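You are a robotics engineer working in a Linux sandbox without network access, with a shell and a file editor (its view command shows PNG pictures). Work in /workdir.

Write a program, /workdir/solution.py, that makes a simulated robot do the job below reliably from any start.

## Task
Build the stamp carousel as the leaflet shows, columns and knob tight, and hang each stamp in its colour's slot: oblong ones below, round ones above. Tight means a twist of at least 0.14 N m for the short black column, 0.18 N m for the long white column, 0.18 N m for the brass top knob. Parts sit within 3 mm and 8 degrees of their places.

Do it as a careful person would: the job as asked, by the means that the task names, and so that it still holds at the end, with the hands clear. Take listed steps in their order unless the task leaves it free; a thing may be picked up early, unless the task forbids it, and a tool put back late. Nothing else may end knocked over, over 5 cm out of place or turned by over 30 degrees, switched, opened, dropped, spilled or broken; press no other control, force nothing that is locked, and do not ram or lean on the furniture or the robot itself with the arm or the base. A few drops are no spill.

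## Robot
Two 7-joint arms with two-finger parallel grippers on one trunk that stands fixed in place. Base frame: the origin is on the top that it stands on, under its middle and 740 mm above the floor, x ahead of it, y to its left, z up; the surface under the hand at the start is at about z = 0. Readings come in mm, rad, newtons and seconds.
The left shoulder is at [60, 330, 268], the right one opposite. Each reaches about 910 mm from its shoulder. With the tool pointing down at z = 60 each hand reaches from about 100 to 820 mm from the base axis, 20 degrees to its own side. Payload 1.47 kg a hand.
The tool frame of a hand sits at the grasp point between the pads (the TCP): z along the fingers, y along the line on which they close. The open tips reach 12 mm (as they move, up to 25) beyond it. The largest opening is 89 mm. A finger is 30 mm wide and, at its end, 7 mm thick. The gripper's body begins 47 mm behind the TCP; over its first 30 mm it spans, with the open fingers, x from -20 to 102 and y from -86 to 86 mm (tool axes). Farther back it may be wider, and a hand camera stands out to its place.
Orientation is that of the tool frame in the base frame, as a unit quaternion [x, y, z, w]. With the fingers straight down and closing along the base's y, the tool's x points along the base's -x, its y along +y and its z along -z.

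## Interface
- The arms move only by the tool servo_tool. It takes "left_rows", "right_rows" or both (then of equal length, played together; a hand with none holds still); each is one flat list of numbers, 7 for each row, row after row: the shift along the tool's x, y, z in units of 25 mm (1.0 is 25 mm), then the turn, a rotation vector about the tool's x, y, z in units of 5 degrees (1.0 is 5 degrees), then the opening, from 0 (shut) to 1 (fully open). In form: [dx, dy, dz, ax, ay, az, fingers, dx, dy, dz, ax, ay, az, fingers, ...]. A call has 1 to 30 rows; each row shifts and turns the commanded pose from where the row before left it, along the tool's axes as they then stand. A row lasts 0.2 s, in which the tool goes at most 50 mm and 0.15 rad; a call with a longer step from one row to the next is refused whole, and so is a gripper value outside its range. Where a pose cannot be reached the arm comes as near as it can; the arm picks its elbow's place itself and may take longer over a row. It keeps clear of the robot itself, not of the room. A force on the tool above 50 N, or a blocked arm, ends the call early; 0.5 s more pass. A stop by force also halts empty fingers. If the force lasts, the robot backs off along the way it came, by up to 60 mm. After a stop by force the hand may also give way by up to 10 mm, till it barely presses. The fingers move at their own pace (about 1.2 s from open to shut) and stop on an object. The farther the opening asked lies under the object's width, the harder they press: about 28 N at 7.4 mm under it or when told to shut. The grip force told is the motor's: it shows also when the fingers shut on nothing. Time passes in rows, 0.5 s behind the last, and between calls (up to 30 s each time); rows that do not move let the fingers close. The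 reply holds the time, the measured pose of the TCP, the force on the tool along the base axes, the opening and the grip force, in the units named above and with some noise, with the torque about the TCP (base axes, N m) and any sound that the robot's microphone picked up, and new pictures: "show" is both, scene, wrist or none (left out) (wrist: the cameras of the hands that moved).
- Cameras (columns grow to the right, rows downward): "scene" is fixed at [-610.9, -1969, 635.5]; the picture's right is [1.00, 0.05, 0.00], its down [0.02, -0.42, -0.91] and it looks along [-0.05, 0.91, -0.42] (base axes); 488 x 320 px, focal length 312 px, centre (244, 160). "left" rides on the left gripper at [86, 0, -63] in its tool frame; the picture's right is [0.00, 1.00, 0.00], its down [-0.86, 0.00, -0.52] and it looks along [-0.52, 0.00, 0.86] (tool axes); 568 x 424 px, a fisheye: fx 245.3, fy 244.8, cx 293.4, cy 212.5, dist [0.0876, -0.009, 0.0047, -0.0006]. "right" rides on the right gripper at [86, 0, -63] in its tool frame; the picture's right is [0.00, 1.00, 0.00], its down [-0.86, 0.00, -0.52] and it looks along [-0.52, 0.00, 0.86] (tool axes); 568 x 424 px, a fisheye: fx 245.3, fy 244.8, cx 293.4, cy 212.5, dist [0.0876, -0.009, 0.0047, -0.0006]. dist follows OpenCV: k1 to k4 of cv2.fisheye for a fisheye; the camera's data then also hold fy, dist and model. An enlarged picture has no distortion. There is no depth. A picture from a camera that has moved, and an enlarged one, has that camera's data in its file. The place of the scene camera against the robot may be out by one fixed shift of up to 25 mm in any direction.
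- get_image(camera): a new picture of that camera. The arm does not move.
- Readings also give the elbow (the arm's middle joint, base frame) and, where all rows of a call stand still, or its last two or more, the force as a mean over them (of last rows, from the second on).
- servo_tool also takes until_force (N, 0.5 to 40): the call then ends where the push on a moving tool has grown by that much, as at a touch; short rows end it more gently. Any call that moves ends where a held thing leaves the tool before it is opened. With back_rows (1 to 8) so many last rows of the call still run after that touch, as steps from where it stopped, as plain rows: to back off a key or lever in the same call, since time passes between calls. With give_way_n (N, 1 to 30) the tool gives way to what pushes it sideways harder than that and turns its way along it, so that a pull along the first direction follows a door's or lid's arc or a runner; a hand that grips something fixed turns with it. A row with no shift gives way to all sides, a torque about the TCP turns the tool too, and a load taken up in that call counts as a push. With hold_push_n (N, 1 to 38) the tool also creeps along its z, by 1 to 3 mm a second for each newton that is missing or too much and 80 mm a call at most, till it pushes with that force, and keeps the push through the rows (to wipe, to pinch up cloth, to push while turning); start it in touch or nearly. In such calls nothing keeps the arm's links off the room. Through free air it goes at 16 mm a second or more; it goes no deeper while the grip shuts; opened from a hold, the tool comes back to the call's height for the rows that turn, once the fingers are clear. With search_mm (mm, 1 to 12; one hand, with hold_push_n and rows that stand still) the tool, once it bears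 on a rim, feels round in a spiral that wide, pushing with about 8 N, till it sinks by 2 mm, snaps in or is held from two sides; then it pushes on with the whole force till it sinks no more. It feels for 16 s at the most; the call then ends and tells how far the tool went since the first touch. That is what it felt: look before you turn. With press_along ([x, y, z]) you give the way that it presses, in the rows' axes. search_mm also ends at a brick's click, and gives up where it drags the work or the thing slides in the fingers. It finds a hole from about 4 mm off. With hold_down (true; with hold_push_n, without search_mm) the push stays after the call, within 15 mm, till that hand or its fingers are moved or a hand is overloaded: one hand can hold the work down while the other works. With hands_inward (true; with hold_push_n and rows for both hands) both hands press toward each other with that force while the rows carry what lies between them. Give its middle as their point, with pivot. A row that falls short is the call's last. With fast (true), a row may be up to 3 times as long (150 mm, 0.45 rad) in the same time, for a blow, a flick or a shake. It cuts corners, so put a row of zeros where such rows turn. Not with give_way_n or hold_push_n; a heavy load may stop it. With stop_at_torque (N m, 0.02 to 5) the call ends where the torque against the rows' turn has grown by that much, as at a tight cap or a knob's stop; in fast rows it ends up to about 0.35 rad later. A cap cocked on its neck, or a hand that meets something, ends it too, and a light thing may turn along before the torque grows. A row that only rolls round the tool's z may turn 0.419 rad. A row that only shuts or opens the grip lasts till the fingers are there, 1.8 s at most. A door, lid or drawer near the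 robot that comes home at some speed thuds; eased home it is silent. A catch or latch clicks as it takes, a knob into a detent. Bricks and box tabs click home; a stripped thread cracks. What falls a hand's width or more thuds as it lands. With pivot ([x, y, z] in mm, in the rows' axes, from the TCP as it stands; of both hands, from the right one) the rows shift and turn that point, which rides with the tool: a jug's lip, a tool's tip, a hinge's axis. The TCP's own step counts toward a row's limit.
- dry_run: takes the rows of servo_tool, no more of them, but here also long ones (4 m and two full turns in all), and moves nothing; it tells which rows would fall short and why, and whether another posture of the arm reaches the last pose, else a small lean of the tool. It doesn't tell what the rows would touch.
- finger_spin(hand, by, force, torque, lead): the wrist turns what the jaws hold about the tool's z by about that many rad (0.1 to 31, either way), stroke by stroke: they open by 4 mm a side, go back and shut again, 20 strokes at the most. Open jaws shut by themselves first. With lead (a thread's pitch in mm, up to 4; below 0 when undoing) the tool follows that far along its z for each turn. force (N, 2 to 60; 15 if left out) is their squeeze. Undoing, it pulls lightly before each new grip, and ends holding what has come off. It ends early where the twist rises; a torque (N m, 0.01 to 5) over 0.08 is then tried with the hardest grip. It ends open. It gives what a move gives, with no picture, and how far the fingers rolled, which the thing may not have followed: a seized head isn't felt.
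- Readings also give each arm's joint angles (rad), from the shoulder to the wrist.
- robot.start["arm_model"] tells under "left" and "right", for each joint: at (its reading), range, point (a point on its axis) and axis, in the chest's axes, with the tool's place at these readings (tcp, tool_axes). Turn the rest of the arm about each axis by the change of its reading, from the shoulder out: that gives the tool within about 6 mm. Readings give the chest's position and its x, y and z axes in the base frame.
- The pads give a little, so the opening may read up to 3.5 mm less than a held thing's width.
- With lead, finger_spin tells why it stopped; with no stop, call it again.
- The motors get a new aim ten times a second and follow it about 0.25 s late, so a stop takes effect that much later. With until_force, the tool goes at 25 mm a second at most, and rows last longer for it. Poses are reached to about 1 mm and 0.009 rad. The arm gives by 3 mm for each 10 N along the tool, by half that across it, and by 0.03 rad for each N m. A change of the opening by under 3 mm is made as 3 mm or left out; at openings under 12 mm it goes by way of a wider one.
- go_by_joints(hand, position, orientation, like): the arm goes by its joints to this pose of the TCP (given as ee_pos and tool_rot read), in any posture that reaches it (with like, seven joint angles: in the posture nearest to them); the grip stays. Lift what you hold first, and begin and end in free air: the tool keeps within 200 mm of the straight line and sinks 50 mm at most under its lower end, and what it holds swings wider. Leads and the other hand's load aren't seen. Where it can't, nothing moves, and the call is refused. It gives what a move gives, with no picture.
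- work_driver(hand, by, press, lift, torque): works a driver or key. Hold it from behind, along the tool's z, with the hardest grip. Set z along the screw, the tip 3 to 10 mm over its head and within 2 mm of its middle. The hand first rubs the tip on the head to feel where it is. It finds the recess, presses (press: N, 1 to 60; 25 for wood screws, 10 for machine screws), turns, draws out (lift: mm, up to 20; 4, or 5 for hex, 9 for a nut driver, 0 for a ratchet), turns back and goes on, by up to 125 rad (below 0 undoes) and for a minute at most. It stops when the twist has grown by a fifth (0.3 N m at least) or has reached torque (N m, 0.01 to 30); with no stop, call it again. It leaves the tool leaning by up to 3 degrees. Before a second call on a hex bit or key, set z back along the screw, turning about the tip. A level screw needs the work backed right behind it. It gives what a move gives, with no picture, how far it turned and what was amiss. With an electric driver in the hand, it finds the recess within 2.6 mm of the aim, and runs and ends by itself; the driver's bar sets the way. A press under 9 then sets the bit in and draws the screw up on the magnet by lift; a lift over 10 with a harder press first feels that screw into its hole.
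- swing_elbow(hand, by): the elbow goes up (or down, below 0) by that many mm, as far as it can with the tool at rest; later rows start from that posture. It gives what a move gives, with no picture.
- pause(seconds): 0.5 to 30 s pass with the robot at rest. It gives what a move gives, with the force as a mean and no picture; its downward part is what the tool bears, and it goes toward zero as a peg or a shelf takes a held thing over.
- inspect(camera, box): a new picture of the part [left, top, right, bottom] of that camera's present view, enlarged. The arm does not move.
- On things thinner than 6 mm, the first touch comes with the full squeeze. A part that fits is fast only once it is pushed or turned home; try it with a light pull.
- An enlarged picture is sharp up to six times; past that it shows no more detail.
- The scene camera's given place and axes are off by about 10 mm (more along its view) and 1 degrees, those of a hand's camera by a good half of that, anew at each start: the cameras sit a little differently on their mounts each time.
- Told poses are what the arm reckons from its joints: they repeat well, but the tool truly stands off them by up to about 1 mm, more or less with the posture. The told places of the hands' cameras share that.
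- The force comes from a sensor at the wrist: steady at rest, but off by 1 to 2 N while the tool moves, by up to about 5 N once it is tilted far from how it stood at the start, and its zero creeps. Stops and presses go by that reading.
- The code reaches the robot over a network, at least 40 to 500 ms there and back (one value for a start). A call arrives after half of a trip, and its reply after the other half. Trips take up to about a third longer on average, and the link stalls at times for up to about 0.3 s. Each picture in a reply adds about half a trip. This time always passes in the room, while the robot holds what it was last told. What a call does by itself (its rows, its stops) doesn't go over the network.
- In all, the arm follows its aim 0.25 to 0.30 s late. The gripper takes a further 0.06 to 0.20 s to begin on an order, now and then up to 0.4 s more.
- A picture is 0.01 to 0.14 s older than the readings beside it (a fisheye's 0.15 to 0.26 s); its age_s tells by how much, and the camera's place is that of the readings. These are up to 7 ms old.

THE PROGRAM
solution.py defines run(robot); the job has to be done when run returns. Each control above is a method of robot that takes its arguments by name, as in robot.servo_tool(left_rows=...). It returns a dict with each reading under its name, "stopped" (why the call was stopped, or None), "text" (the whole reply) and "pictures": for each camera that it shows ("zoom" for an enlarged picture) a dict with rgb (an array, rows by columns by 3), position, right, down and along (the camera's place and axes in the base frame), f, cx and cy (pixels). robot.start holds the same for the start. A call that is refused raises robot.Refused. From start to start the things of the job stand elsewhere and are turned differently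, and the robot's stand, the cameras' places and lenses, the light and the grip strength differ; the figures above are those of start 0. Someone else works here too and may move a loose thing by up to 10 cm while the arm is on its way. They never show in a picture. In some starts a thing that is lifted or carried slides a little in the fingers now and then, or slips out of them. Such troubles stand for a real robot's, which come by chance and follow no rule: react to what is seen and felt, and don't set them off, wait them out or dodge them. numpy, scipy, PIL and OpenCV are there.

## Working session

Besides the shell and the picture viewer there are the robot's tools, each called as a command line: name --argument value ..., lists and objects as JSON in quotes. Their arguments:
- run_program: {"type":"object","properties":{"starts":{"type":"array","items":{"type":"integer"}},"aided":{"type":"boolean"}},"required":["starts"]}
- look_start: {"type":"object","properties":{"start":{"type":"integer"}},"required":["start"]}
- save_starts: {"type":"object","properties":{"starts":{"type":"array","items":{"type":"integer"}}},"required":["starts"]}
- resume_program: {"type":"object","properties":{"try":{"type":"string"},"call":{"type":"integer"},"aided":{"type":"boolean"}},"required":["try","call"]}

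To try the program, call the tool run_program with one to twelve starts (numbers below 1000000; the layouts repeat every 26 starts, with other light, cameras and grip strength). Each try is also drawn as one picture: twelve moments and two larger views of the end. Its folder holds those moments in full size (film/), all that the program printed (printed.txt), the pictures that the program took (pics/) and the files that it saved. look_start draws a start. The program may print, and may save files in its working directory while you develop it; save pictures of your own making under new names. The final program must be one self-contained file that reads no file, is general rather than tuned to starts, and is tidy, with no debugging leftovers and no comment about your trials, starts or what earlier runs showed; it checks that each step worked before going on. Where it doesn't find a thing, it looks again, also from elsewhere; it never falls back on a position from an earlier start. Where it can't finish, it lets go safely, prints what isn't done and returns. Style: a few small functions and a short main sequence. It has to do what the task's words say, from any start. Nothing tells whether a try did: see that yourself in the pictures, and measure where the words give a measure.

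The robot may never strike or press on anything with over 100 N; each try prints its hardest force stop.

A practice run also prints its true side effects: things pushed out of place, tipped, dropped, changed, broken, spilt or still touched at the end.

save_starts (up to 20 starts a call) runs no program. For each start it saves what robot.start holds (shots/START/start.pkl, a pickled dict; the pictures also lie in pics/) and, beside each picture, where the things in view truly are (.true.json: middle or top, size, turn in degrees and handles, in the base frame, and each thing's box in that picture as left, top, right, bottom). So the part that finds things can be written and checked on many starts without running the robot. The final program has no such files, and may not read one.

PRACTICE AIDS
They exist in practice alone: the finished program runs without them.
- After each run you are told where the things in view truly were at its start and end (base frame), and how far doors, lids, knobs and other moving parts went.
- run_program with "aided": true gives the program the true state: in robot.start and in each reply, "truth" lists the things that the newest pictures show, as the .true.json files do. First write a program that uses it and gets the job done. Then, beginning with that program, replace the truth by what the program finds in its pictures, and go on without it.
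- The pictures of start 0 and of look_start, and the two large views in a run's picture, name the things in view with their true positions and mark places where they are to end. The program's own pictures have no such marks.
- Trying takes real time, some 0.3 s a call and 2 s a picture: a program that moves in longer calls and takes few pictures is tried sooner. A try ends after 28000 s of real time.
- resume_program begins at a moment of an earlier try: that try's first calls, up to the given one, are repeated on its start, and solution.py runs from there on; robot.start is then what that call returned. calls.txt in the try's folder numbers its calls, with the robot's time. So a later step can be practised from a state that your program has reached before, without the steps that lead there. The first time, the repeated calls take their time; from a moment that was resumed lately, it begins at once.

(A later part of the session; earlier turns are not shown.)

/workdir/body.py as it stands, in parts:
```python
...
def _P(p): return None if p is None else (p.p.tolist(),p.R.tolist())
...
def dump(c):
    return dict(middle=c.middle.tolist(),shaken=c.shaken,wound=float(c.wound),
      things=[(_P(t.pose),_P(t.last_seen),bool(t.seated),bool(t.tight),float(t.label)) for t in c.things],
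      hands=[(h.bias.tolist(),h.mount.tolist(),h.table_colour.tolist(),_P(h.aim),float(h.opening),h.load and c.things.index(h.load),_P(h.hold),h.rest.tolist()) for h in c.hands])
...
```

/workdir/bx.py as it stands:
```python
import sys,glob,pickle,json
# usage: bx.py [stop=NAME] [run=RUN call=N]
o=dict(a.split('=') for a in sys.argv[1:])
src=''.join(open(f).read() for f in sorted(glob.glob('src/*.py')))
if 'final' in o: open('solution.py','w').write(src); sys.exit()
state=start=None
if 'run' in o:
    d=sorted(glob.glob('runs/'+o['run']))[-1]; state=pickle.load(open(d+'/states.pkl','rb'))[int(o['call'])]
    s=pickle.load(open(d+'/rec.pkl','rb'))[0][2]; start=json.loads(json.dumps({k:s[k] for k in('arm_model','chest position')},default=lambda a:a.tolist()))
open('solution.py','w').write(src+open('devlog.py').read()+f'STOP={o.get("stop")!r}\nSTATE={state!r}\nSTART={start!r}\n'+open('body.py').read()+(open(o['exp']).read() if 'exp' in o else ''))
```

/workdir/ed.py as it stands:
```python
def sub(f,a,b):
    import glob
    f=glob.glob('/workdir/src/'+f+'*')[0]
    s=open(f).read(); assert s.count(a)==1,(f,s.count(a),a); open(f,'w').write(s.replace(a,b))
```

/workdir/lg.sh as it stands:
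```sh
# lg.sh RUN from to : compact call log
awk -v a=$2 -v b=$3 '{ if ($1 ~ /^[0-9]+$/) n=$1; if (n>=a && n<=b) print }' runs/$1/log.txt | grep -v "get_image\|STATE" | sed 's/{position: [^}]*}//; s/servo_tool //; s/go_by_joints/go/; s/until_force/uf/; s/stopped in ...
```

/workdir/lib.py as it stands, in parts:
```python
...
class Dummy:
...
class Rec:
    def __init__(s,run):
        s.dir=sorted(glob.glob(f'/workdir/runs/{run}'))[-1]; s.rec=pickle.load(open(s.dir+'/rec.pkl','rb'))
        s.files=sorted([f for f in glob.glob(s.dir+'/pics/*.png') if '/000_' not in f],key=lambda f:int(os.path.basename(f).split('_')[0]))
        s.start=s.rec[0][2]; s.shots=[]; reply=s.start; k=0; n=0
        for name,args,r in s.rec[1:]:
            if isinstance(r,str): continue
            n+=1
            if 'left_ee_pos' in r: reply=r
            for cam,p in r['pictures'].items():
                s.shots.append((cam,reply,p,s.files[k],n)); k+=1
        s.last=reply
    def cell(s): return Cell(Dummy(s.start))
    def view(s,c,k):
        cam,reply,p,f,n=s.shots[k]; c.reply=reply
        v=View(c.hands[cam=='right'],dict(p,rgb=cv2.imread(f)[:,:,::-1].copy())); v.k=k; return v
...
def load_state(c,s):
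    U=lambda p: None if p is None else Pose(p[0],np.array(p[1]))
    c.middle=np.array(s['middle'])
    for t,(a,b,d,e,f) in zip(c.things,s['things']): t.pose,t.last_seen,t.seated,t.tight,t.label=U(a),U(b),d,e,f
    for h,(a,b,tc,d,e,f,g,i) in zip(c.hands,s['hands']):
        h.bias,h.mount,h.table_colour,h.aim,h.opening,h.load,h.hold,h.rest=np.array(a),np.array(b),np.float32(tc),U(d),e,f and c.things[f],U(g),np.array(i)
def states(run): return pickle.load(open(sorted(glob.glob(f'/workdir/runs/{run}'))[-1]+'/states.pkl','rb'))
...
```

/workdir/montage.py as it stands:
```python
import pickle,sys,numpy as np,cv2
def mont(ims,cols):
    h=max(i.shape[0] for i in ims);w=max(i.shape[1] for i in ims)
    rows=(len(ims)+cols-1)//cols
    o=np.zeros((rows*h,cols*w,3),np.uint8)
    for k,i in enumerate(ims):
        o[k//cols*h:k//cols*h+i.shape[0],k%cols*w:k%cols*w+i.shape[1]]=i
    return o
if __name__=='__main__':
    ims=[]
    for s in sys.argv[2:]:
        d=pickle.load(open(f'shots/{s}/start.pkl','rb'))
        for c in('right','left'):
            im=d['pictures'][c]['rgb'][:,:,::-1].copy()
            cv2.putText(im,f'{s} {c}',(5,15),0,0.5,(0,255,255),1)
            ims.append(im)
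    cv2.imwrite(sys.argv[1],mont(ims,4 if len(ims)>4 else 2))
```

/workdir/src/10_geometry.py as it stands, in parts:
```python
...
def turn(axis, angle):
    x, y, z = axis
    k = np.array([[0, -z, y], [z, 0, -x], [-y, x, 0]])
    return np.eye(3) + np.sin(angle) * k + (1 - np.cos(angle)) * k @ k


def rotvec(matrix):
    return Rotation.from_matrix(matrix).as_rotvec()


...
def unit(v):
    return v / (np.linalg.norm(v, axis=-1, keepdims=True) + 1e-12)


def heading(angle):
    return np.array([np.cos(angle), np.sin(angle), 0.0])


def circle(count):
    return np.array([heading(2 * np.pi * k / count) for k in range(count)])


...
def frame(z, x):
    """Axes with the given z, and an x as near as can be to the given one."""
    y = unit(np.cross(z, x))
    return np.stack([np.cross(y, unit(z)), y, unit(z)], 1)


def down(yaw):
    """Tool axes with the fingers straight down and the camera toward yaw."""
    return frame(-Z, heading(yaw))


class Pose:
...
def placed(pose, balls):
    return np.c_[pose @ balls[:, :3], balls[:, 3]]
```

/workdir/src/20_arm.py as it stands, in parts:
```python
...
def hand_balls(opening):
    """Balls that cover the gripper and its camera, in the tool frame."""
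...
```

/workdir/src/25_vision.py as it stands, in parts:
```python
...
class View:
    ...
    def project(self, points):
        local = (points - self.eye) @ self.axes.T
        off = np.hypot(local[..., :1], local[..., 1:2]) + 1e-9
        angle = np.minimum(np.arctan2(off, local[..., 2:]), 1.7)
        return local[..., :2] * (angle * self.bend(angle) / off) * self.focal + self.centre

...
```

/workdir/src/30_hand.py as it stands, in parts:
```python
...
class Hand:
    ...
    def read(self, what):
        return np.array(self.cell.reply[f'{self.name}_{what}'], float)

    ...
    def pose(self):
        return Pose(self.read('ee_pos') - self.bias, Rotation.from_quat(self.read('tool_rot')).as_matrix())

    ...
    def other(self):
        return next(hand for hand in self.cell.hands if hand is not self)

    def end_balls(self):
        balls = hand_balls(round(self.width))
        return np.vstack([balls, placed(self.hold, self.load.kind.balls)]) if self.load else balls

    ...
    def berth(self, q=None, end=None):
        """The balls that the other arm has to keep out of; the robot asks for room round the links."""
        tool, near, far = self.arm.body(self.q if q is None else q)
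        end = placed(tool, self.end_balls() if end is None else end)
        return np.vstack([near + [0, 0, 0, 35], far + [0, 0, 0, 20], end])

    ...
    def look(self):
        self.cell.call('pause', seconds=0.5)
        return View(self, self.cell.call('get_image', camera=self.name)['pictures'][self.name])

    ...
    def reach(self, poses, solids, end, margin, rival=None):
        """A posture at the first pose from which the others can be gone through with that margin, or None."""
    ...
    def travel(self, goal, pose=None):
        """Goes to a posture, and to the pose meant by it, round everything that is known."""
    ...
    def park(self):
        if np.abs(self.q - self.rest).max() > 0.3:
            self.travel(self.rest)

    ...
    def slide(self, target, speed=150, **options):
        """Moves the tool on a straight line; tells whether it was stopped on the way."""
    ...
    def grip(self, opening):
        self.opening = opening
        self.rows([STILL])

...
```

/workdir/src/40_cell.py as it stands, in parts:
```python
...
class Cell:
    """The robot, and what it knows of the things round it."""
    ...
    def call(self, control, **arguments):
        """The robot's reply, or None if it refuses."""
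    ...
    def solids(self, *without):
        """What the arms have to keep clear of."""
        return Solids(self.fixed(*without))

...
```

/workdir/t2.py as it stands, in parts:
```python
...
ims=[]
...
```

```bash
cd /workdir && sh lg.sh 034_start47 408 430 | cut -c1-200; echo; sh lg.sh 034_start39 330 347 | cut -c1-200
```

```text
408 898.8 L {n:1,d:[-1.0,0.1,-0.3],o:34} p[262.6,-101.7,107.7] F[-0.4,1.6,-0.1] w34.4
409 901.0 L {uf:3,n:2,d:[-0.0,0.0,37.1],o:34} p[267.4,-110.5,72.0] F[-0.5,1.4,-0.1] w34.4
# fit check_target blue oblong stamp q0.79 d[0.1 0.4 0. ] w[-0.   0.  -1.2] at[ 268.5 -112.7   -0. ]
412 904.1 L {n:1,o:0} p[267.4,-110.3,71.9] F[-0.7,1.1,0.2] w22.0
413 905.6 L {n:4,d:[21.9,0.0,-82.1],o:0} p[267.5,-109.9,156.8] F[-0.5,1.2,-0.4] w22.0
# == seat blue oblong stamp left
414 908.3 go L  p[225.8,135.4,356.1] F[-0.1,0.8,-0.3] w22.0 dq0.06 j[0.81,-0.75,0.03,2.3,0.02,1.59,1.46]
415 910.8 go L  p[199.6,241.2,162.5] F[-0.3,0.5,0.5] w22.0 dq0.02 j[0.62,-0.87,0.02,2.88,-0.04,1.38,2.93]
# fit check_hold blue oblong stamp q0.63 d[1.  0.2 0.8] w[-0.2 -1.1  0.2] at[198.2 243.1  90.5]
# fit check_hold blue oblong stamp q0.73 d[1.2 0.2 0.7] w[-0.2  1.4  0.6] at[196.6 245.   90.6]
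# fit check_carousel large disc q0.56 d[-0.1  0.2  0. ] w[ 0.   0.  -0.2] at[268.1 159.8  86. ]
418 913.4 L {n:1,d:[-0.8,-0.2,-0.7],o:0,w:[0.0,-1.0,-1.0]} p[200.1,240.1,163.0] F[-0.2,0.6,0.2] w22.0
419 915.3 L {uf:3,n:2,d:[-7.2,0.1,30.1],o:0} p[200.3,240.2,132.8] F[-0.3,0.3,0.6] w22.0
420 918.9 L {uf:4,n:13,d:[-29.6,-0.9,-7.1],o:0} p[218.7,217.7,131.4] F[-1.3,1.7,0.7] w22.0 TOUCH13
421 920.4 L {n:4,d:[28.5,1.1,5.8],o:0} p[199.8,240.3,132.5] F[0.0,0.2,0.3] w22.0
422 921.3 L {uf:3,n:1,d:[0.1,-2.5,0.0],o:0} p[198.1,238.6,132.4] F[0.1,0.6,-0.1] w22.0
423 924.8 L {uf:4,n:13,d:[-29.6,-0.9,-7.1],o:0} p[216.8,216.6,131.8] F[-0.7,1.8,0.4] w22.0 TOUCH13
424 926.3 L {n:4,d:[28.1,0.9,6.2],o:0} p[197.4,238.6,132.4] F[-0.1,0.3,0.1] w22.0
425 927.2 L {uf:3,n:1,d:[-0.1,5.0,-0.0],o:0} p[201.4,241.1,132.8] F[0.0,0.4,0.2] w22.0
426 930.0 L {uf:4,n:13,d:[-29.6,-0.9,-7.1],o:0} p[213.7,226.7,131.7] F[-0.2,0.5,0.2] w22.0 TOUCH11
427 931.3 L {n:3,d:[18.6,1.4,3.8],o:0} p[202.1,241.9,132.5] F[0.1,0.5,0.4] w22.0
428 932.6 L {n:2,d:[7.3,-2.6,-30.1],o:0} p[200.4,240.0,164.5] F[0.1,0.1,0.6] w22.0
# !! Trying again:the blue oblong stamp does not go into its place.
# == back_off 
429 933.7 L {n:2,d:[-0.0,-0.0,-40.0],o:0} p[207.0,233.0,203.1] F[-0.1,0.4,0.1] w22.0
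# == find_carousel 
430 935.2 L {n:4,d:[27.5,-0.2,-114.5],o:0} p[206.1,233.5,320.8] F[0.2,0.4,0.2] w22.0

330 754.2 R {n:1,o:0} p[273.6,-398.7,71.6] F[0.0,0.0,0.4] w22.0 hardest press of base, trunk or arm so far:34 N stops so far:1
331 755.7 R {n:4,d:[21.9,-0.0,-82.1],o:0} p[273.3,-398.8,157.1] F[0.0,0.2,0.0] w22.0 hardest press of base, trunk or arm so far:34 N stops so far:1
# == seat teal oblong stamp right
332 758.7 go R  p[369.3,-214.3,325.1] F[0.1,0.1,0.1] w22.0 dq0.00 j[-0.01,-0.51,0.22,2.22,0.22,1.45,0.98] hardest press of base, trunk or arm so far:34 N stops so far:1
333 761.7 go R  p[316.2,14.8,163.0] F[-0.2,0.1,0.7] w22.0 dq0.09 j[0.79,-0.16,0.09,2.48,0.31,0.65,-0.95] hardest press of base, trunk or arm so far:34 N stops so far:1
# fit check_hold teal oblong stamp q0.71 d[-0.8 -0.1  1. ] w[0.1 0.9 0.5] at[316.2  16.8  89.7]
# fit check_hold teal oblong stamp q0.69 d[-0.6 -0.1  0.9] w[0.2 0.8 0.6] at[316.   16.8  89.8]
# fit check_carousel large disc q0.64 d[-0.5  0.1  0. ] w[ 0.   0.  -0.2] at[316.6 -92.4  86. ]
336 764.0 R {n:1,d:[0.0,0.2,0.0],o:0} p[316.3,14.8,162.2] F[0.0,-0.1,0.6] w22.0 hardest press of base, trunk or arm so far:34 N stops so far:1
337 765.8 R {uf:3,n:2,d:[-8.0,-0.1,30.0],o:0} p[316.2,14.8,131.2] F[0.0,0.0,0.5] w22.0 hardest press of base, trunk or arm so far:34 N stops so far:1
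338 769.3 R {uf:4,n:13,d:[-29.5,-0.8,-7.9],o:0} p[315.8,-13.0,131.5] F[0.4,1.5,0.4] w22.0 hardest press of base, trunk or arm so far:34 N stops so far:1 TOUCH13
339 770.8 R {n:4,d:[27.0,1.2,7.0],o:0} p[316.1,14.7,131.7] F[0.0,0.2,0.3] w22.0 hardest press of base, trunk or arm so far:34 N stops so far:1
340 771.6 R {uf:3,n:1,d:[0.1,-2.5,0.0],o:0} p[314.2,14.5,131.3] F[0.1,0.0,0.2] w22.0 hardest press of base, trunk or arm so far:34 N stops so far:1
341 774.9 R {uf:4,n:13,d:[-29.5,-0.8,-7.9],o:0} p[314.2,-12.3,131.6] F[0.4,0.0,0.6] w22.0 hardest press of base, trunk or arm so far:34 N stops so far:1 TOUCH13
342 776.3 R {n:4,d:[26.3,0.2,7.0],o:0} p[312.5,15.2,131.4] F[-0.1,0.0,0.4] w22.0 hardest press of base, trunk or arm so far:34 N stops so far:1
343 777.2 R {uf:3,n:1,d:[-0.1,5.0,-0.0],o:0} p[317.3,15.2,130.9] F[-0.2,0.1,0.3] w22.0 hardest press of base, trunk or arm so far:34 N stops so far:1
344 780.5 R {uf:4,n:13,d:[-29.5,-0.8,-7.9],o:0} p[317.0,-12.3,130.8] F[-0.8,0.9,0.6] w22.0 hardest press of base, trunk or arm so far:34 N stops so far:1 TOUCH13
345 782.1 R {n:4,d:[26.4,2.5,6.2],o:0} p[318.5,15.6,131.9] F[-0.1,-0.1,0.2] w22.0 hardest press of base, trunk or arm so far:34 N stops so far:1
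346 783.2 R {n:2,d:[8.0,-2.4,-29.9],o:0} p[316.4,15.4,162.8] F[0.0,0.0,0.4] w22.0 hardest press of base, trunk or arm so far:34 N stops so far:1
# !! Trying again:the teal oblong stamp does not go into its place.
# == back_off 
347 784.2 R {n:2,d:[0.0,-0.0,-40.0],o:0} p[316.9,3.9,201.6] F[-0.2,0.1,0.4] w22.0 hardest press of base, trunk or arm so far:34 N stops so far:1
# == find_carousel 
```

```bash
cd /workdir && sed -i 's/| grep -v "get_image\\|STATE" |/| grep -v "get_image\\|STATE" | sed "s, hardest press.*so far: [0-9]*,," |/' lg.sh; T=1 sh lg.sh 034_start39 464 482 | cut -c1-200; echo;  T=1 sh lg.sh 034_start39 336 345 | grep uf:4; grep -n -m2 -B3 "hardest" runs/034_start39/log.txt | cut -c1-250
```

```text
464 986.9 go R  p[422.2,-323.5,428.5] F[-0.4,0.0,0.1] T[-0.01,-0.04,0.0] w21.6 dq0.00 j[-0.06,-0.41,-0.01,1.89,0.14,1.58,-0.46]
465 989.6 go R  p[315.6,15.3,163.4] F[-0.3,0.2,0.2] T[-0.05,-0.04,-0.01] w21.6 dq0.03 j[0.84,-0.16,0.03,2.47,0.31,0.67,-1.05]
# fit check_hold teal oblong stamp q0.77 d[-0.7  0.   3.9] w[-0.1 -0.2  1.2] at[314.7  17.   87.8]
# fit check_hold teal oblong stamp q0.78 d[-1.6  0.2  5. ] w[-0.4  0.9  3.5] at[314.7  17.5  86.5]
# fit check_carousel large disc q0.64 d[-0.3  0.5  0. ] w[ 0.   0.  -0.3] at[316.2 -91.9  86. ]
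468 992.7 R {n:1,d:[0.6,-0.0,-3.9],o:0,w:[0.0,0.0,-1.0]} p[314.7,14.7,166.5] F[-0.4,0.2,0.2] T[-0.04,-0.06,-0.01] w21.6
469 994.5 R {uf:3,n:2,d:[-8.1,-0.2,29.9],o:0} p[314.9,14.5,135.0] F[-0.2,0.3,0.0] T[-0.06,-0.02,0.0] w21.6
470 997.9 R {uf:4,n:13,d:[-29.2,-3.6,-7.9],o:0} p[315.6,-15.2,135.9] F[-0.5,0.3,-0.3] T[-0.05,-0.06,-0.02] w21.6
471 999.8 R {uf:2.5,n:8,d:[-8.6,-1.1,-2.3],o:0} p[315.5,-19.2,135.5] F[-0.6,0.8,0.3] T[0.0,-0.08,-0.03] w21.6 TOUCH6
472 1000.9 R {uf:6,n:1,d:[-1.9,0.0,9.8],o:0} p[315.9,-19.3,135.2] F[-1.1,-0.5,1.2] T[-0.08,-0.11,-0.07] w21.6 TOUCH1
473 1001.9 R {n:1,o:31} p[315.9,-19.2,135.2] F[-0.8,0.3,0.4] T[-0.07,-0.09,-0.03] w30.8
# == check_seat teal oblong stamp
476 1004.5 R {n:2,d:[-0.0,-0.0,-51.0],o:31} p[316.5,-33.3,184.5] F[-0.2,0.4,0.3] T[-0.07,-0.02,-0.01] w30.8
# fit find_on_carousel teal oblong stamp q0.81 d[ 0.9 -0.8 -0.2] w[-0.2  0.5 -2.9] at[316.1 -17.1  45.8]
# == take blue oblong stamp right at [ 453.8 -387.1   -0. ] open 40 hold axis [0.0, 0.0, -1.0] d 0
477 1006.1 R {n:1,o:40} p[316.6,-33.2,184.3] F[-0.1,0.3,0.1] T[-0.04,0.0,0.0] w39.6
478 1008.2 go R  p[430.6,-191.7,306.8] F[-0.5,0.5,0.2] T[-0.08,-0.05,-0.01] w39.6 dq0.02 j[0.32,-0.35,-0.02,2.18,0.1,1.23,-0.09]
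479 1010.0 go R  p[453.3,-386.1,110.0] F[-0.3,0.3,0.2] T[-0.04,-0.03,0.01] w39.6 dq0.14 j[-0.01,-0.05,-0.13,2.48,-0.01,0.72,0.83]
# fit check_target blue oblong stamp q0.86 d[0.6 0.5 0. ] w[ 0.   0.  -0.9] at[ 454.5 -386.6   -0. ]
482 1012.3 R {n:1,d:[-0.1,-0.8,0.0],o:40,w:[0.0,0.0,1.0]} p[454.2,-385.1,109.8] F[-0.3,0.1,0.3] T[-0.02,-0.04,0.01] w39.6

338 769.3 R {uf:4,n:13,d:[-29.5,-0.8,-7.9],o:0} p[315.8,-13.0,131.5] F[0.4,1.5,0.4] T[-0.12,0.01,0.04] w22.0 TOUCH13
341 774.9 R {uf:4,n:13,d:[-29.5,-0.8,-7.9],o:0} p[314.2,-12.3,131.6] F[0.4,0.0,0.6] T[-0.07,-0.08,-0.04] w22.0 TOUCH13
344 780.5 R {uf:4,n:13,d:[-29.5,-0.8,-7.9],o:0} p[317.0,-12.3,130.8] F[-0.8,0.9,0.6] T[-0.16,0.06,0.03] w22.0 TOUCH13
1:1 3.9 servo_tool L {n: 11,d: [220.5,178.6,-115.0],o: 89} p[290.8,142.4,358.3] F[-0.3,-0.1,0.0] T[0.02,-0.05,0.01] w88.7 the left forearm leant on something, up to 35 N hardest press of base, trunk or arm so far: 34 N stops so far: 1 stopped in row 
2:2 5.5 servo_tool R {n: 5,d: [2.2,110.3,-57.3],o: 89} p[66.3,-619.3,360.6] F[0.1,-0.1,0.6] T[0.02,0.02,0.0] w88.7 hardest press of base, trunk or arm so far: 34 N stops so far: 1
```

```bash
cd /workdir && ls runs/034_start31/ runs/034_start31/film; python3 -c "
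import cv2,glob
for f in sorted(glob.glob('runs/034_start31/film/*'))[:3]: print(f,cv2.imread(f).shape if f.endswith('png') else '')"; grep -n "hand_over" -A3 runs/034_start3[169]/log.txt | grep -i "pic" | head
```

```text
runs/034_start31/:
calls.txt
film
film.png
log.txt
pics
printed.txt
rec.pkl
solution.py
states.pkl

runs/034_start31/film:
00_0s.png
01_53s.png
02_91s.png
03_171s.png
04_238s.png
05_476s.png
06_660s.png
07_1014s.png
08_1185s.png
09_1464s.png
10_1713s.png
11_2030s.png
runs/034_start31/film/00_0s.png (400, 640, 3)
runs/034_start31/film/01_53s.png (400, 640, 3)
runs/034_start31/film/02_91s.png (400, 640, 3)
runs/034_start31/log.txt-123-115  get_image L  pic28
runs/034_start31/log.txt-309-266  get_image R  pic53
runs/034_start36/log.txt-77-73  get_image L  pic21
runs/034_start36/log.txt-284-243  get_image R  pic52
runs/034_start39/log.txt-100-91  get_image L  pic24
runs/034_start39/log.txt-212-184  get_image L  pic40
```

View /workdir/runs/034_start31/film.png

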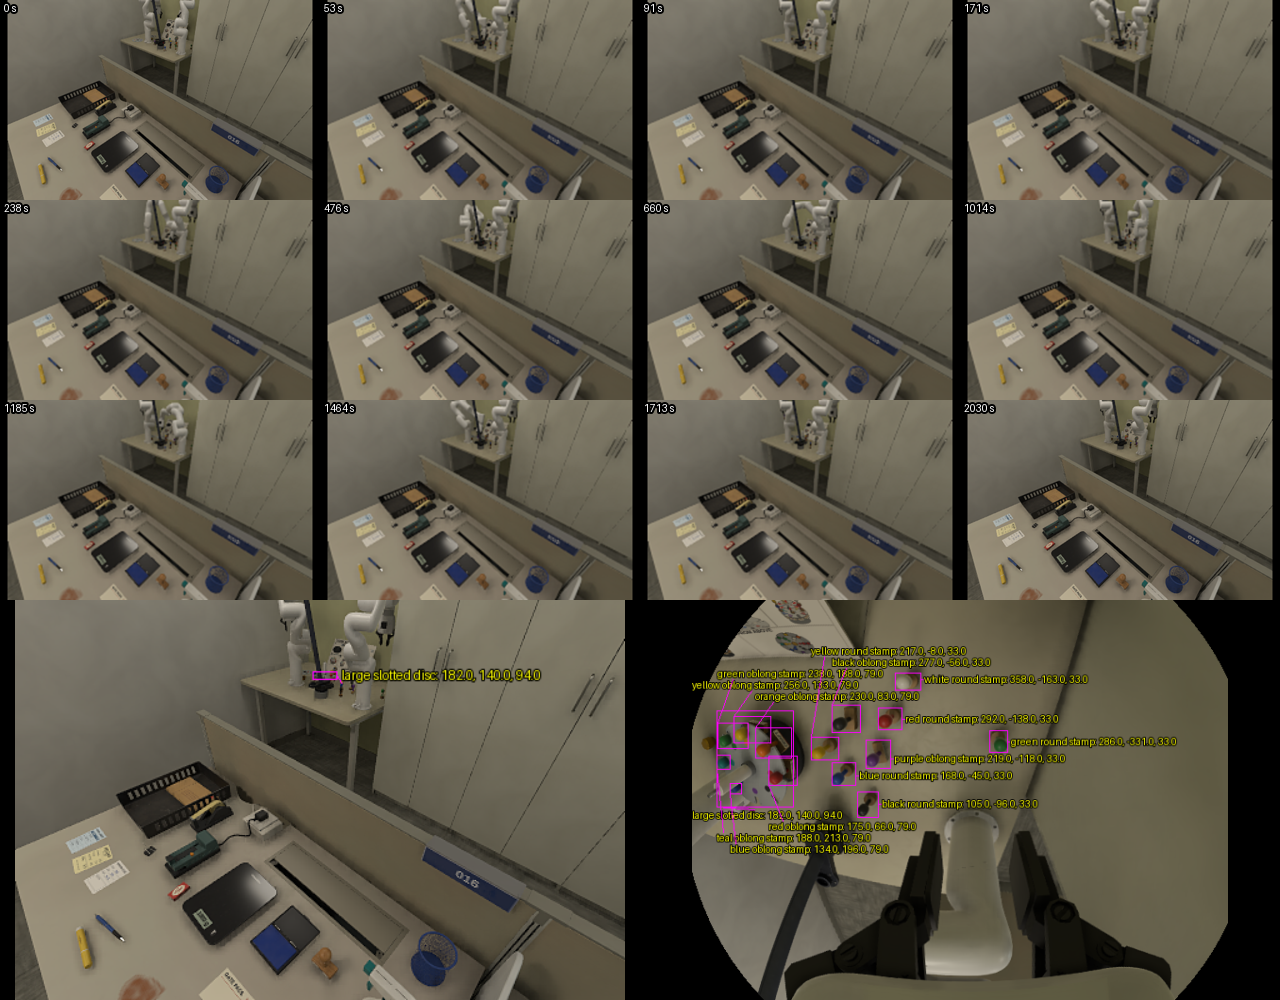

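```bash
cd /workdir && grep -m2 STATE runs/034_start26/log.txt; cat > e3.py <<'E'
def build(cell):
    L,R=cell.hands
    R.grip(22); L.grip(88)
    L.park()
    for yaw in (0,np.pi/2,np.pi):
        p=Pose([330,-80,230],down(yaw)); R.travel(R.reach([p],cell.solids(),R.end_balls(),10),p)
        if yaw==0:
            z=unit(np.array([0,-1,-0.45])); p=Pose([330,160,240],frame(z,Z)); L.travel(L.reach([p],cell.solids(),L.end_balls(),5,R.berth()),p)
        L.look(); cell.call('inspect',camera='left',box=[170,80,410,320])
    raise SystemExit
E
python3 bx.py run=034_start26 call=$(grep -m1 STATE runs/034_start26/log.txt | cut -d' ' -f3) exp=e3.py
```

```text
# STATE 57
# STATE 68
```

resume_program --try "034_start26" --call 57

```text
start 26: the program ran to its end; ended at 122 s after 15 calls; force stops 0; side effects: none; picture: runs/035_start26/film.png
truly, at the start (base frame, mm): large slotted disc middle [194.0, 517.0, 8.0], turned -128.0 degrees; red oblong stamp middle [79.0, 60.0, 33.0], turned -107.0 degrees; orange oblong stamp middle [349.0, -295.0, 33.0], turned -59.0 degrees; yellow oblong stamp middle [367.0, -161.0, 33.0], turned 12.0 degrees; green oblong stamp middle [427.0, 137.0, 33.0], turned 111.0 degrees; teal oblong stamp middle [129.0, -18.0, 33.0], turned 89.0 degrees; blue oblong stamp middle [422.0, -30.0, 33.0], turned 171.0 degrees; purple oblong stamp middle [484.0, 156.0, 33.0], turned 71.0 degrees; black oblong stamp middle [360.0, -6.0, 33.0], turned 145.0 degrees; small slotted disc middle [515.0, 570.0, 8.0], turned -177.0 degrees; red round stamp middle [418.0, 49.0, 33.0], turned 71.0 degrees; white round stamp middle [451.0, -136.0, 33.0], turned 93.0 degrees; green round stamp middle [254.0, -218.0, 33.0],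 turned 131.0 degrees; blue round stamp middle [139.0, 100.0, 33.0], turned 73.0 degrees; short black column middle [479.0, 285.0, 13.0], turned 100.0 degrees; long white column middle [398.0, 315.0, 13.0], turned -74.0 degrees
truly, at the end (base frame, mm): large slotted disc middle [194.0, 517.0, 8.0], turned -128.0 degrees; red oblong stamp middle [79.0, 60.0, 33.0], turned -107.0 degrees; orange oblong stamp middle [349.0, -295.0, 33.0], turned -59.0 degrees; yellow oblong stamp middle [367.0, -161.0, 33.0], turned 12.0 degrees; green oblong stamp middle [427.0, 137.0, 33.0], turned 111.0 degrees; teal oblong stamp middle [129.0, -18.0, 33.0], turned 89.0 degrees; blue oblong stamp middle [422.0, -30.0, 33.0], turned 171.0 degrees; purple oblong stamp middle [484.0, 156.0, 33.0], turned 71.0 degrees; black oblong stamp middle [360.0, -6.0, 33.0], turned 145.0 degrees; small slotted disc middle [515.0, 570.0, 8.0], turned -177.0 degrees; red round stamp middle [418.0, 49.0, 33.0], turned 71.0 degrees; white round stamp middle [451.0, -136.0, 33.0], turned 93.0 degrees; green round stamp middle [254.0, -218.0, 33.0], turned 131.0 degrees; yellow round stamp middle [97.0, -235.0, 33.0], turned -36.0 degrees; blue round stamp middle [139.0, 100.0, 33.0], turned 73.0 degrees; black round stamp middle [238.0, -161.0, 33.0], turned -39.0 degrees
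```

```bash
cd /workdir; ls runs/035_start26/pics; cat > t41.py <<'E'
from lib import *
r=Rec('035_start26'); c=Cell(Dummy(Rec('034_start26').start)); S=states('034_start26'); load_state(c,S[57]); ims=[]
for k,(cam,reply,p,f,n) in enumerate(r.shots):
    if cam!='zoom': continue
    c.reply=reply; im=cv2.imread(f); im=np.clip(im.astype(float)*1.6,0,255).astype(np.uint8); L,R=c.hands
    A=cv2.Rodrigues(L.mount[3:])[0]@np.array([p['right'],p['down'],p['along']]); eye=p['position']+L.mount[:3]@np.array([p['right'],p['down'],p['along']])
    def pr(P):
        l=(P-eye)@A.T; return l[...,:2]/l[...,2:]*p['f']+[p['cx'],p['cy']],l[...,2]
    for b in placed(R.pose,hand_balls(22)):
        u,d=pr(b[:3]); cv2.circle(im,tuple(int(v) for v in u),int(b[3]*p['f']/d),(255,0,255),1)
    u,_=pr(R.pose@np.array([-55,0,-86.])); cv2.circle(im,tuple(int(v) for v in u),4,(0,0,255),-1)
    ims.append(im); print(im.shape)
cv2.imwrite('v/a.png',np.hstack(ims))
E
python3 t41.py
```

```text
072_right.json
072_right.png
079_left.json
079_left.png
080_zoom.json
080_zoom.png
084_left.json
084_left.png
085_zoom.json
085_zoom.png
089_left.json
089_left.png
090_zoom.json
090_zoom.png
(424, 568, 3)
(424, 568, 3)
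(424, 568, 3)
```

```bash
cd /workdir && python3 - <<'E'
s=open('lib.py').read()
s=s.replace("        s.start=s.rec[0][2]; s.shots=[]","        s.files=s.files[len(s.files)-sum(len(r['pictures']) for _,_,r in s.rec[1:] if not isinstance(r,str)):]\n        s.start=s.rec[0][2]; s.shots=[]")
open('lib.py','w').write(s)
E
python3 t41.py
```

```text
(568, 568, 3)
(568, 568, 3)
(568, 568, 3)
```

View /workdir/v/a.png

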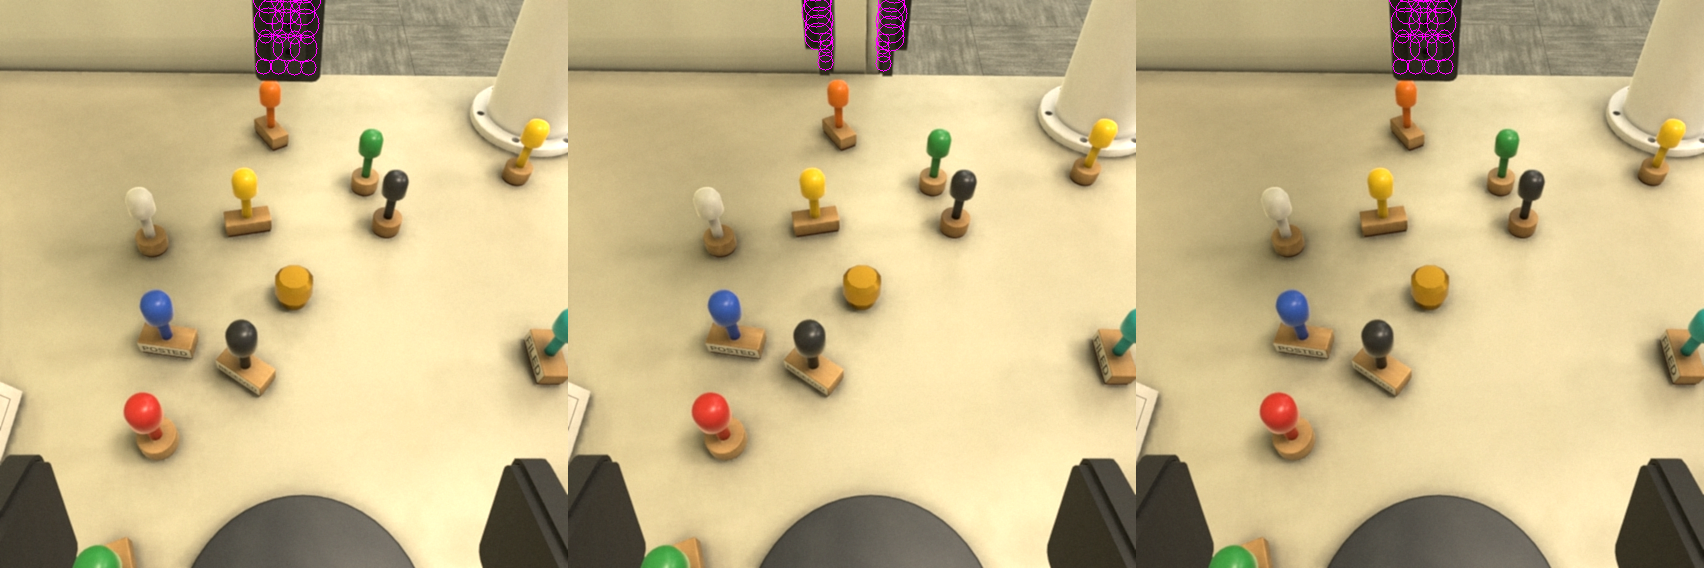

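```bash
cd /workdir && python3 - <<'E'
s=open('e3.py').read()
s=s.replace("z=unit(np.array([0,-1,-0.45])); p=Pose([330,160,240],frame(z,Z))","z=unit(np.array([0,-1,0.35])); p=Pose([330,170,270],frame(z,Z))").replace("[170,80,410,320]","[190,60,400,270]")
s=s.replace("for yaw in (0,np.pi/2,np.pi):","for yaw in (0,np.pi/2,np.pi):").replace("L.travel(L.reach([p],cell.solids(),L.end_balls(),5,R.berth()),p)","L.travel(L.reach([Pose([330,170,270],frame(unit(np.array([0,-1,-.45])),Z))],cell.solids(),L.end_balls(),5,R.berth())); L.slide(Pose([330,150,290],frame(unit(np.array([0,-1,.2])),Z)))")
open('e3.py','w').write(s)
E
cat > t42.py <<'E'
from lib import *
r=Rec('035_start26'); c=Cell(Dummy(Rec('034_start26').start)); S=states('034_start26'); load_state(c,S[57]); ims=[]
for k,(cam,reply,p,f,n) in enumerate(r.shots):
    if cam=='zoom': continue
    v=r.view(c,k); L,R=c.hands; im=cv2.resize(v.rgb[:,:,::-1],None,fx=3,fy=3,interpolation=cv2.INTER_CUBIC).copy()
    for b in placed(R.pose,hand_balls(22)):
        if b[3]>12: cv2.circle(im,tuple(int(x) for x in v.project(b[:3])*3+1),int(3*b[3]*p['f']/np.linalg.norm(b[:3]-v.eye)),(255,0,255),1)
    cv2.circle(im,tuple(int(x) for x in v.project(R.pose@np.array([-55,0,-86.]))*3+1),4,(0,0,255),-1)
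    ims.append(im[:400,600:1150])
cv2.imwrite('v/a.png',np.hstack(ims))
E
python3 t42.py
```

```text
(no output)
```

View /workdir/v/a.png

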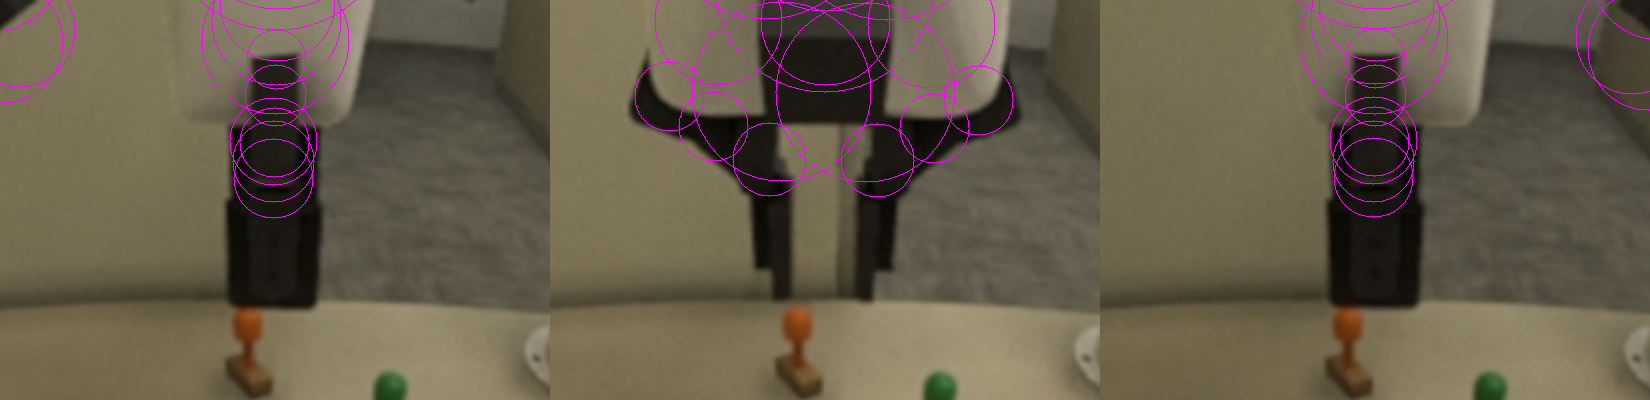

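```bash
cd /workdir && python3 bx.py run=034_start26 call=57 exp=e3.py
```

```text
(no output)
```

resume_program --try "034_start26" --call 57

```text
start 26: the program ran to its end; ended at 124 s after 16 calls; force stops 0; side effects: none; picture: runs/036_start26/film.png
truly, at the start (base frame, mm): large slotted disc middle [194.0, 517.0, 8.0], turned -128.0 degrees; red oblong stamp middle [79.0, 60.0, 33.0], turned -107.0 degrees; orange oblong stamp middle [349.0, -295.0, 33.0], turned -59.0 degrees; yellow oblong stamp middle [367.0, -161.0, 33.0], turned 12.0 degrees; green oblong stamp middle [427.0, 137.0, 33.0], turned 111.0 degrees; teal oblong stamp middle [129.0, -18.0, 33.0], turned 89.0 degrees; blue oblong stamp middle [422.0, -30.0, 33.0], turned 171.0 degrees; purple oblong stamp middle [484.0, 156.0, 33.0], turned 71.0 degrees; black oblong stamp middle [360.0, -6.0, 33.0], turned 145.0 degrees; small slotted disc middle [515.0, 570.0, 8.0], turned -177.0 degrees; red round stamp middle [418.0, 49.0, 33.0], turned 71.0 degrees; white round stamp middle [451.0, -136.0, 33.0], turned 93.0 degrees; green round stamp middle [254.0, -218.0, 33.0], turned 131.0 degrees; blue round stamp middle [139.0, 100.0, 33.0], turned 73.0 degrees; short black column middle [479.0, 285.0, 13.0], turned 100.0 degrees; long white column middle [398.0, 315.0, 13.0], turned -74.0 degrees
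truly, at the end (base frame, mm): large slotted disc middle [194.0, 517.0, 8.0], turned -128.0 degrees; red oblong stamp middle [79.0, 60.0, 33.0], turned -107.0 degrees; orange oblong stamp middle [349.0, -295.0, 33.0], turned -59.0 degrees; yellow oblong stamp middle [367.0, -161.0, 33.0], turned 12.0 degrees; green oblong stamp middle [427.0, 137.0, 33.0], turned 111.0 degrees; teal oblong stamp middle [129.0, -18.0, 33.0], turned 89.0 degrees; blue oblong stamp middle [422.0, -30.0, 33.0], turned 171.0 degrees; purple oblong stamp middle [484.0, 156.0, 33.0], turned 71.0 degrees; black oblong stamp middle [360.0, -6.0, 33.0], turned 145.0 degrees; small slotted disc middle [515.0, 570.0, 8.0], turned -177.0 degrees; red round stamp middle [418.0, 49.0, 33.0], turned 71.0 degrees; white round stamp middle [451.0, -136.0, 33.0], turned 93.0 degrees; green round stamp middle [254.0, -218.0, 33.0], turned 131.0 degrees; yellow round stamp middle [97.0, -235.0, 33.0], turned -36.0 degrees; blue round stamp middle [139.0, 100.0, 33.0], turned 73.0 degrees; black round stamp middle [238.0, -161.0, 33.0], turned -39.0 degrees
```

```bash
cd /workdir && cat > t41.py <<'E'
from lib import *
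r=Rec('036_start26'); c=Cell(Dummy(Rec('034_start26').start)); S=states('034_start26'); load_state(c,S[57]); ims=[]
for k,(cam,reply,p,f,n) in enumerate(r.shots):
    if cam!='zoom': continue
    c.reply=reply; im=cv2.imread(f); im=np.clip(im.astype(float)*1.2,0,255).astype(np.uint8); L,R=c.hands
    A0=np.array([p['right'],p['down'],p['along']]); A=cv2.Rodrigues(L.mount[3:])[0]@A0; eye=p['position']+L.mount[:3]@A0
    def pr(P):
        l=(P-eye)@A.T; return l[...,:2]/l[...,2:]*p['f']+[p['cx'],p['cy']],l[...,2]
    ax=Y if len(ims)==1 else X
    for a in range(-60,101,20):
        for z in range(-200,1,20):
            u,_=pr(R.pose@(a*ax+z*Z)); cv2.circle(im,tuple(int(v) for v in u),2,(0,0,255) if a==0 or z%100==0 else (255,0,0),-1)
    u,_=pr(R.pose@np.array([-55,0,-86.])); cv2.circle(im,tuple(int(v) for v in u),5,(0,200,0),-1)
    ims.append(im)
cv2.imwrite('v/a.png',np.hstack(ims))
E
python3 t41.py
```

```text
(no output)
```

View /workdir/v/a.png

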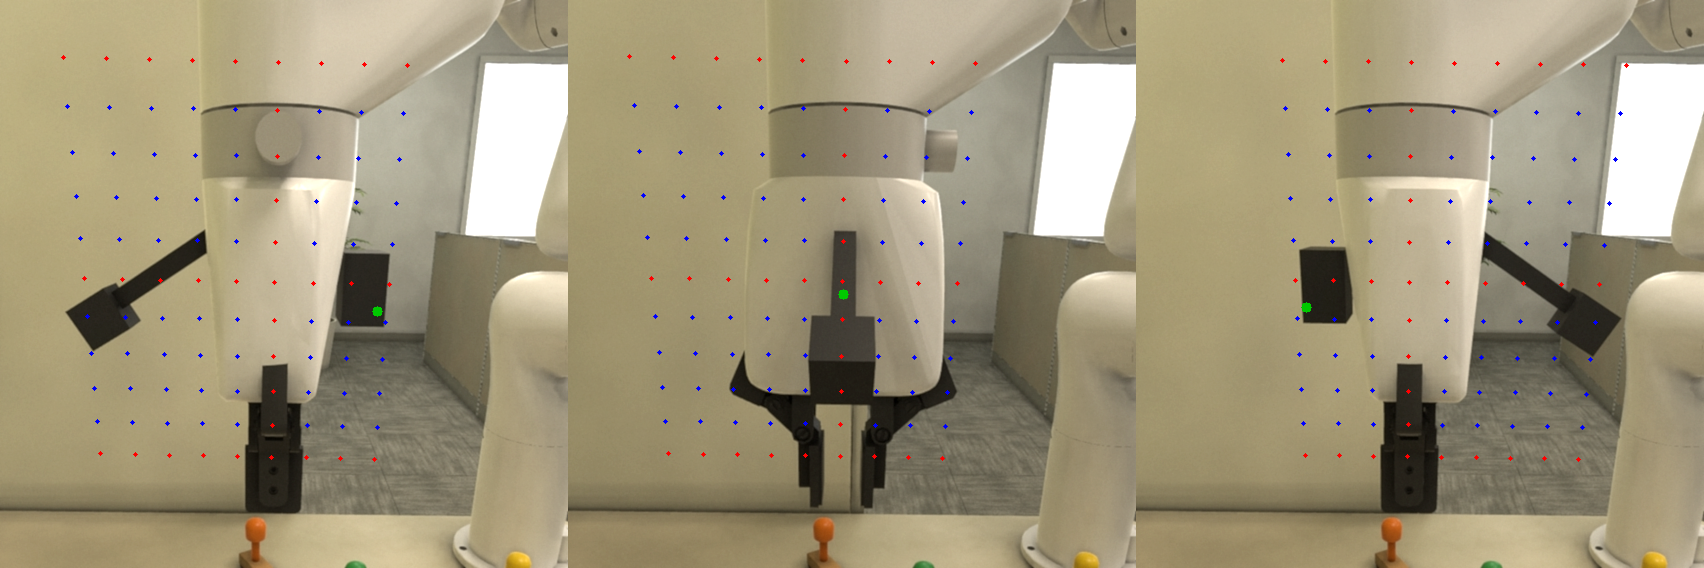

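```bash
cd /workdir && sed -i 's/for yaw in (0,np.pi\/2,np.pi):/for yaw in (0,-np.pi\/2,-np.pi\/4):/' e3.py && python3 bx.py run=034_start26 call=57 exp=e3.py
```

```text
(no output)
```

resume_program --try "034_start26" --call 57

```text
start 26: the program ran to its end; ended at 123 s after 16 calls; force stops 0; side effects: none; picture: runs/037_start26/film.png
truly, at the start (base frame, mm): large slotted disc middle [194.0, 517.0, 8.0], turned -128.0 degrees; red oblong stamp middle [79.0, 60.0, 33.0], turned -107.0 degrees; orange oblong stamp middle [349.0, -295.0, 33.0], turned -59.0 degrees; yellow oblong stamp middle [367.0, -161.0, 33.0], turned 12.0 degrees; green oblong stamp middle [427.0, 137.0, 33.0], turned 111.0 degrees; teal oblong stamp middle [129.0, -18.0, 33.0], turned 89.0 degrees; blue oblong stamp middle [422.0, -30.0, 33.0], turned 171.0 degrees; purple oblong stamp middle [484.0, 156.0, 33.0], turned 71.0 degrees; black oblong stamp middle [360.0, -6.0, 33.0], turned 145.0 degrees; small slotted disc middle [515.0, 570.0, 8.0], turned -177.0 degrees; red round stamp middle [418.0, 49.0, 33.0], turned 71.0 degrees; white round stamp middle [451.0, -136.0, 33.0], turned 93.0 degrees; green round stamp middle [254.0, -218.0, 33.0], turned 131.0 degrees; blue round stamp middle [139.0, 100.0, 33.0], turned 73.0 degrees; short black column middle [479.0, 285.0, 13.0], turned 100.0 degrees; long white column middle [398.0, 315.0, 13.0], turned -74.0 degrees
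truly, at the end (base frame, mm): large slotted disc middle [194.0, 517.0, 8.0], turned -128.0 degrees; orange oblong stamp middle [349.0, -295.0, 33.0], turned -59.0 degrees; yellow oblong stamp middle [367.0, -161.0, 33.0], turned 12.0 degrees; green oblong stamp middle [427.0, 137.0, 33.0], turned 111.0 degrees; teal oblong stamp middle [129.0, -18.0, 33.0], turned 89.0 degrees; blue oblong stamp middle [422.0, -30.0, 33.0], turned 171.0 degrees; purple oblong stamp middle [484.0, 156.0, 33.0], turned 71.0 degrees; black oblong stamp middle [360.0, -6.0, 33.0], turned 145.0 degrees; small slotted disc middle [515.0, 570.0, 8.0], turned -177.0 degrees; red round stamp middle [418.0, 49.0, 33.0], turned 71.0 degrees; white round stamp middle [451.0, -136.0, 33.0], turned 93.0 degrees; green round stamp middle [254.0, -218.0, 33.0], turned 131.0 degrees; yellow round stamp middle [97.0, -235.0, 33.0], turned -36.0 degrees; blue round stamp middle [139.0, 100.0, 33.0], turned 73.0 degrees; black round stamp middle [238.0, -161.0, 33.0], turned -39.0 degrees; short black column middle [479.0, 285.0, 13.0], turned 100.0 degrees
```

```bash
cd /workdir && sed -i "s/036_start26/037_start26/" t41.py && python3 t41.py
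```

```text
(no output)
```

View /workdir/v/a.png

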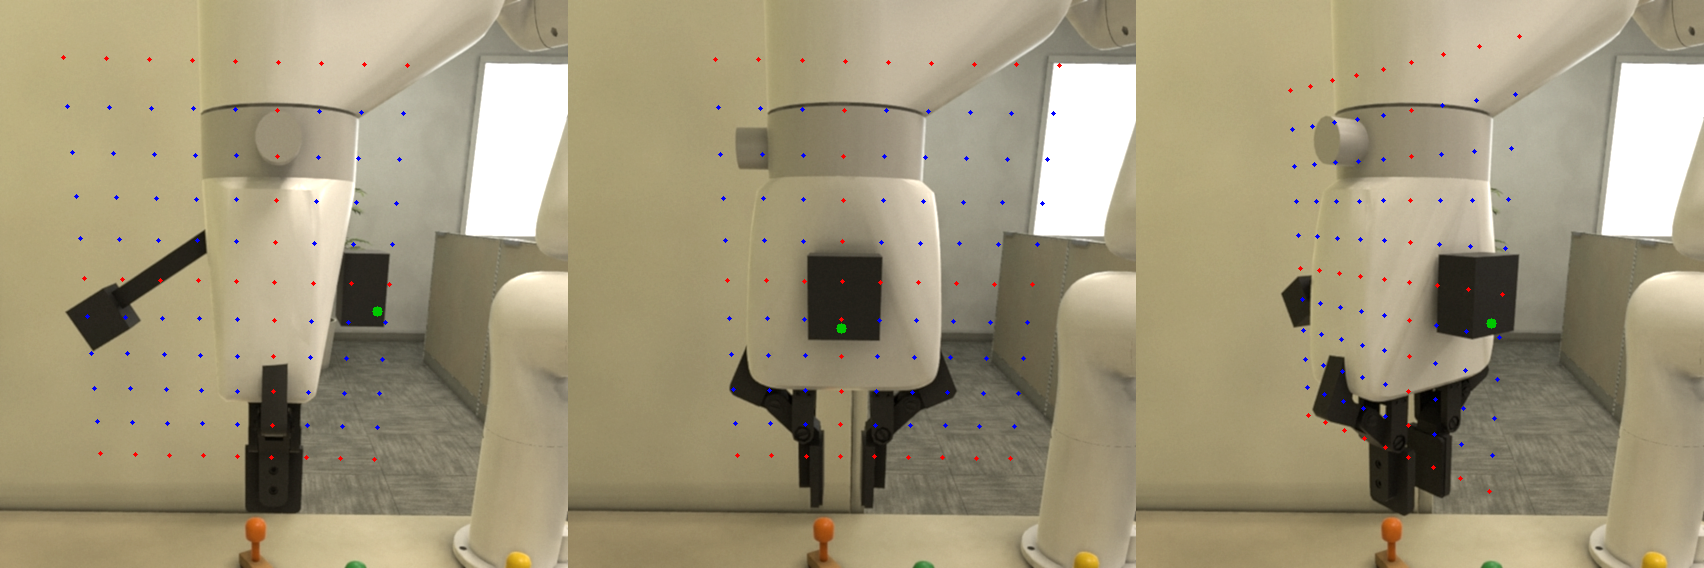

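```bash
cd /workdir && python3 - <<'E'
from ed import sub
sub('20',"""                  (0, side * 32, -69, 23), (0, side * 17, -102, 38), (82, side * 9, -68, 22)]
    return np.array(balls + [(0, 0, -69, 23), (0, 0, -135, 42), (55, 0, -105, 28), (84, 0, -92, 26)], float)""",
"""                  (0, side * 29, -64, 25), (0, side * 17, -102, 37), (0, side * 15, -140, 41),
                  (-46, side * 6, -90, 15), (-46, side * 6, -106, 15), (86, side * 4, -72, 22)]
    return np.array(balls + [(0, 0, -64, 25), (55, 0, -105, 20), (84, 0, -88, 20)], float)""")
E
cat > e4.py <<'E'
def build(cell):
    L,R=cell.hands; out=[]
    foot=R.arm.shoulder*[1,1,0]
    for h,beta,zs in((R,0.9,(72,130)),(L,1.0,(72,130,220))):
        h.other.park(); h.grip(34)
        for yaw in np.arange(8)*np.pi/4:
            p=Pose(foot+330*heading(beta)+200*Z,down(beta+yaw)); q=h.reach([p],cell.solids(),h.end_balls(),10)
            if q is None: continue
            h.travel(q,p)
            for z in zs:
              for lean,tilt in ((0,0),(.3,0),(-.3,0),(.62,0),(-.62,0)) if z==72 else((0,0),):
                a=h.pose; b=Pose(foot+260*heading(beta)+z*Z,p.R@turn(Y,lean)@turn(X,tilt))
                rows=[(a.R.T@(b.p-a.p),rotvec(a.R.T@b.R))]+[(b.R.T@(-8*heading(beta)),np.zeros(3))]*26
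                flat=[float(v) for s,w in rows for v in(*s/25,*np.degrees(w)/5,34/88.8)]
                r=cell.call('dry_run',**{h.name+'_rows':flat})
                out.append((h.name,beta,yaw,lean,z,_P(b),h.q,h.other.q,r and r['text']))
    _pickle.dump(out,open('probe.pkl','wb'))
    raise SystemExit
E
python3 bx.py run=034_start26 call=57 exp=e4.py
```

```text
(no output)
```

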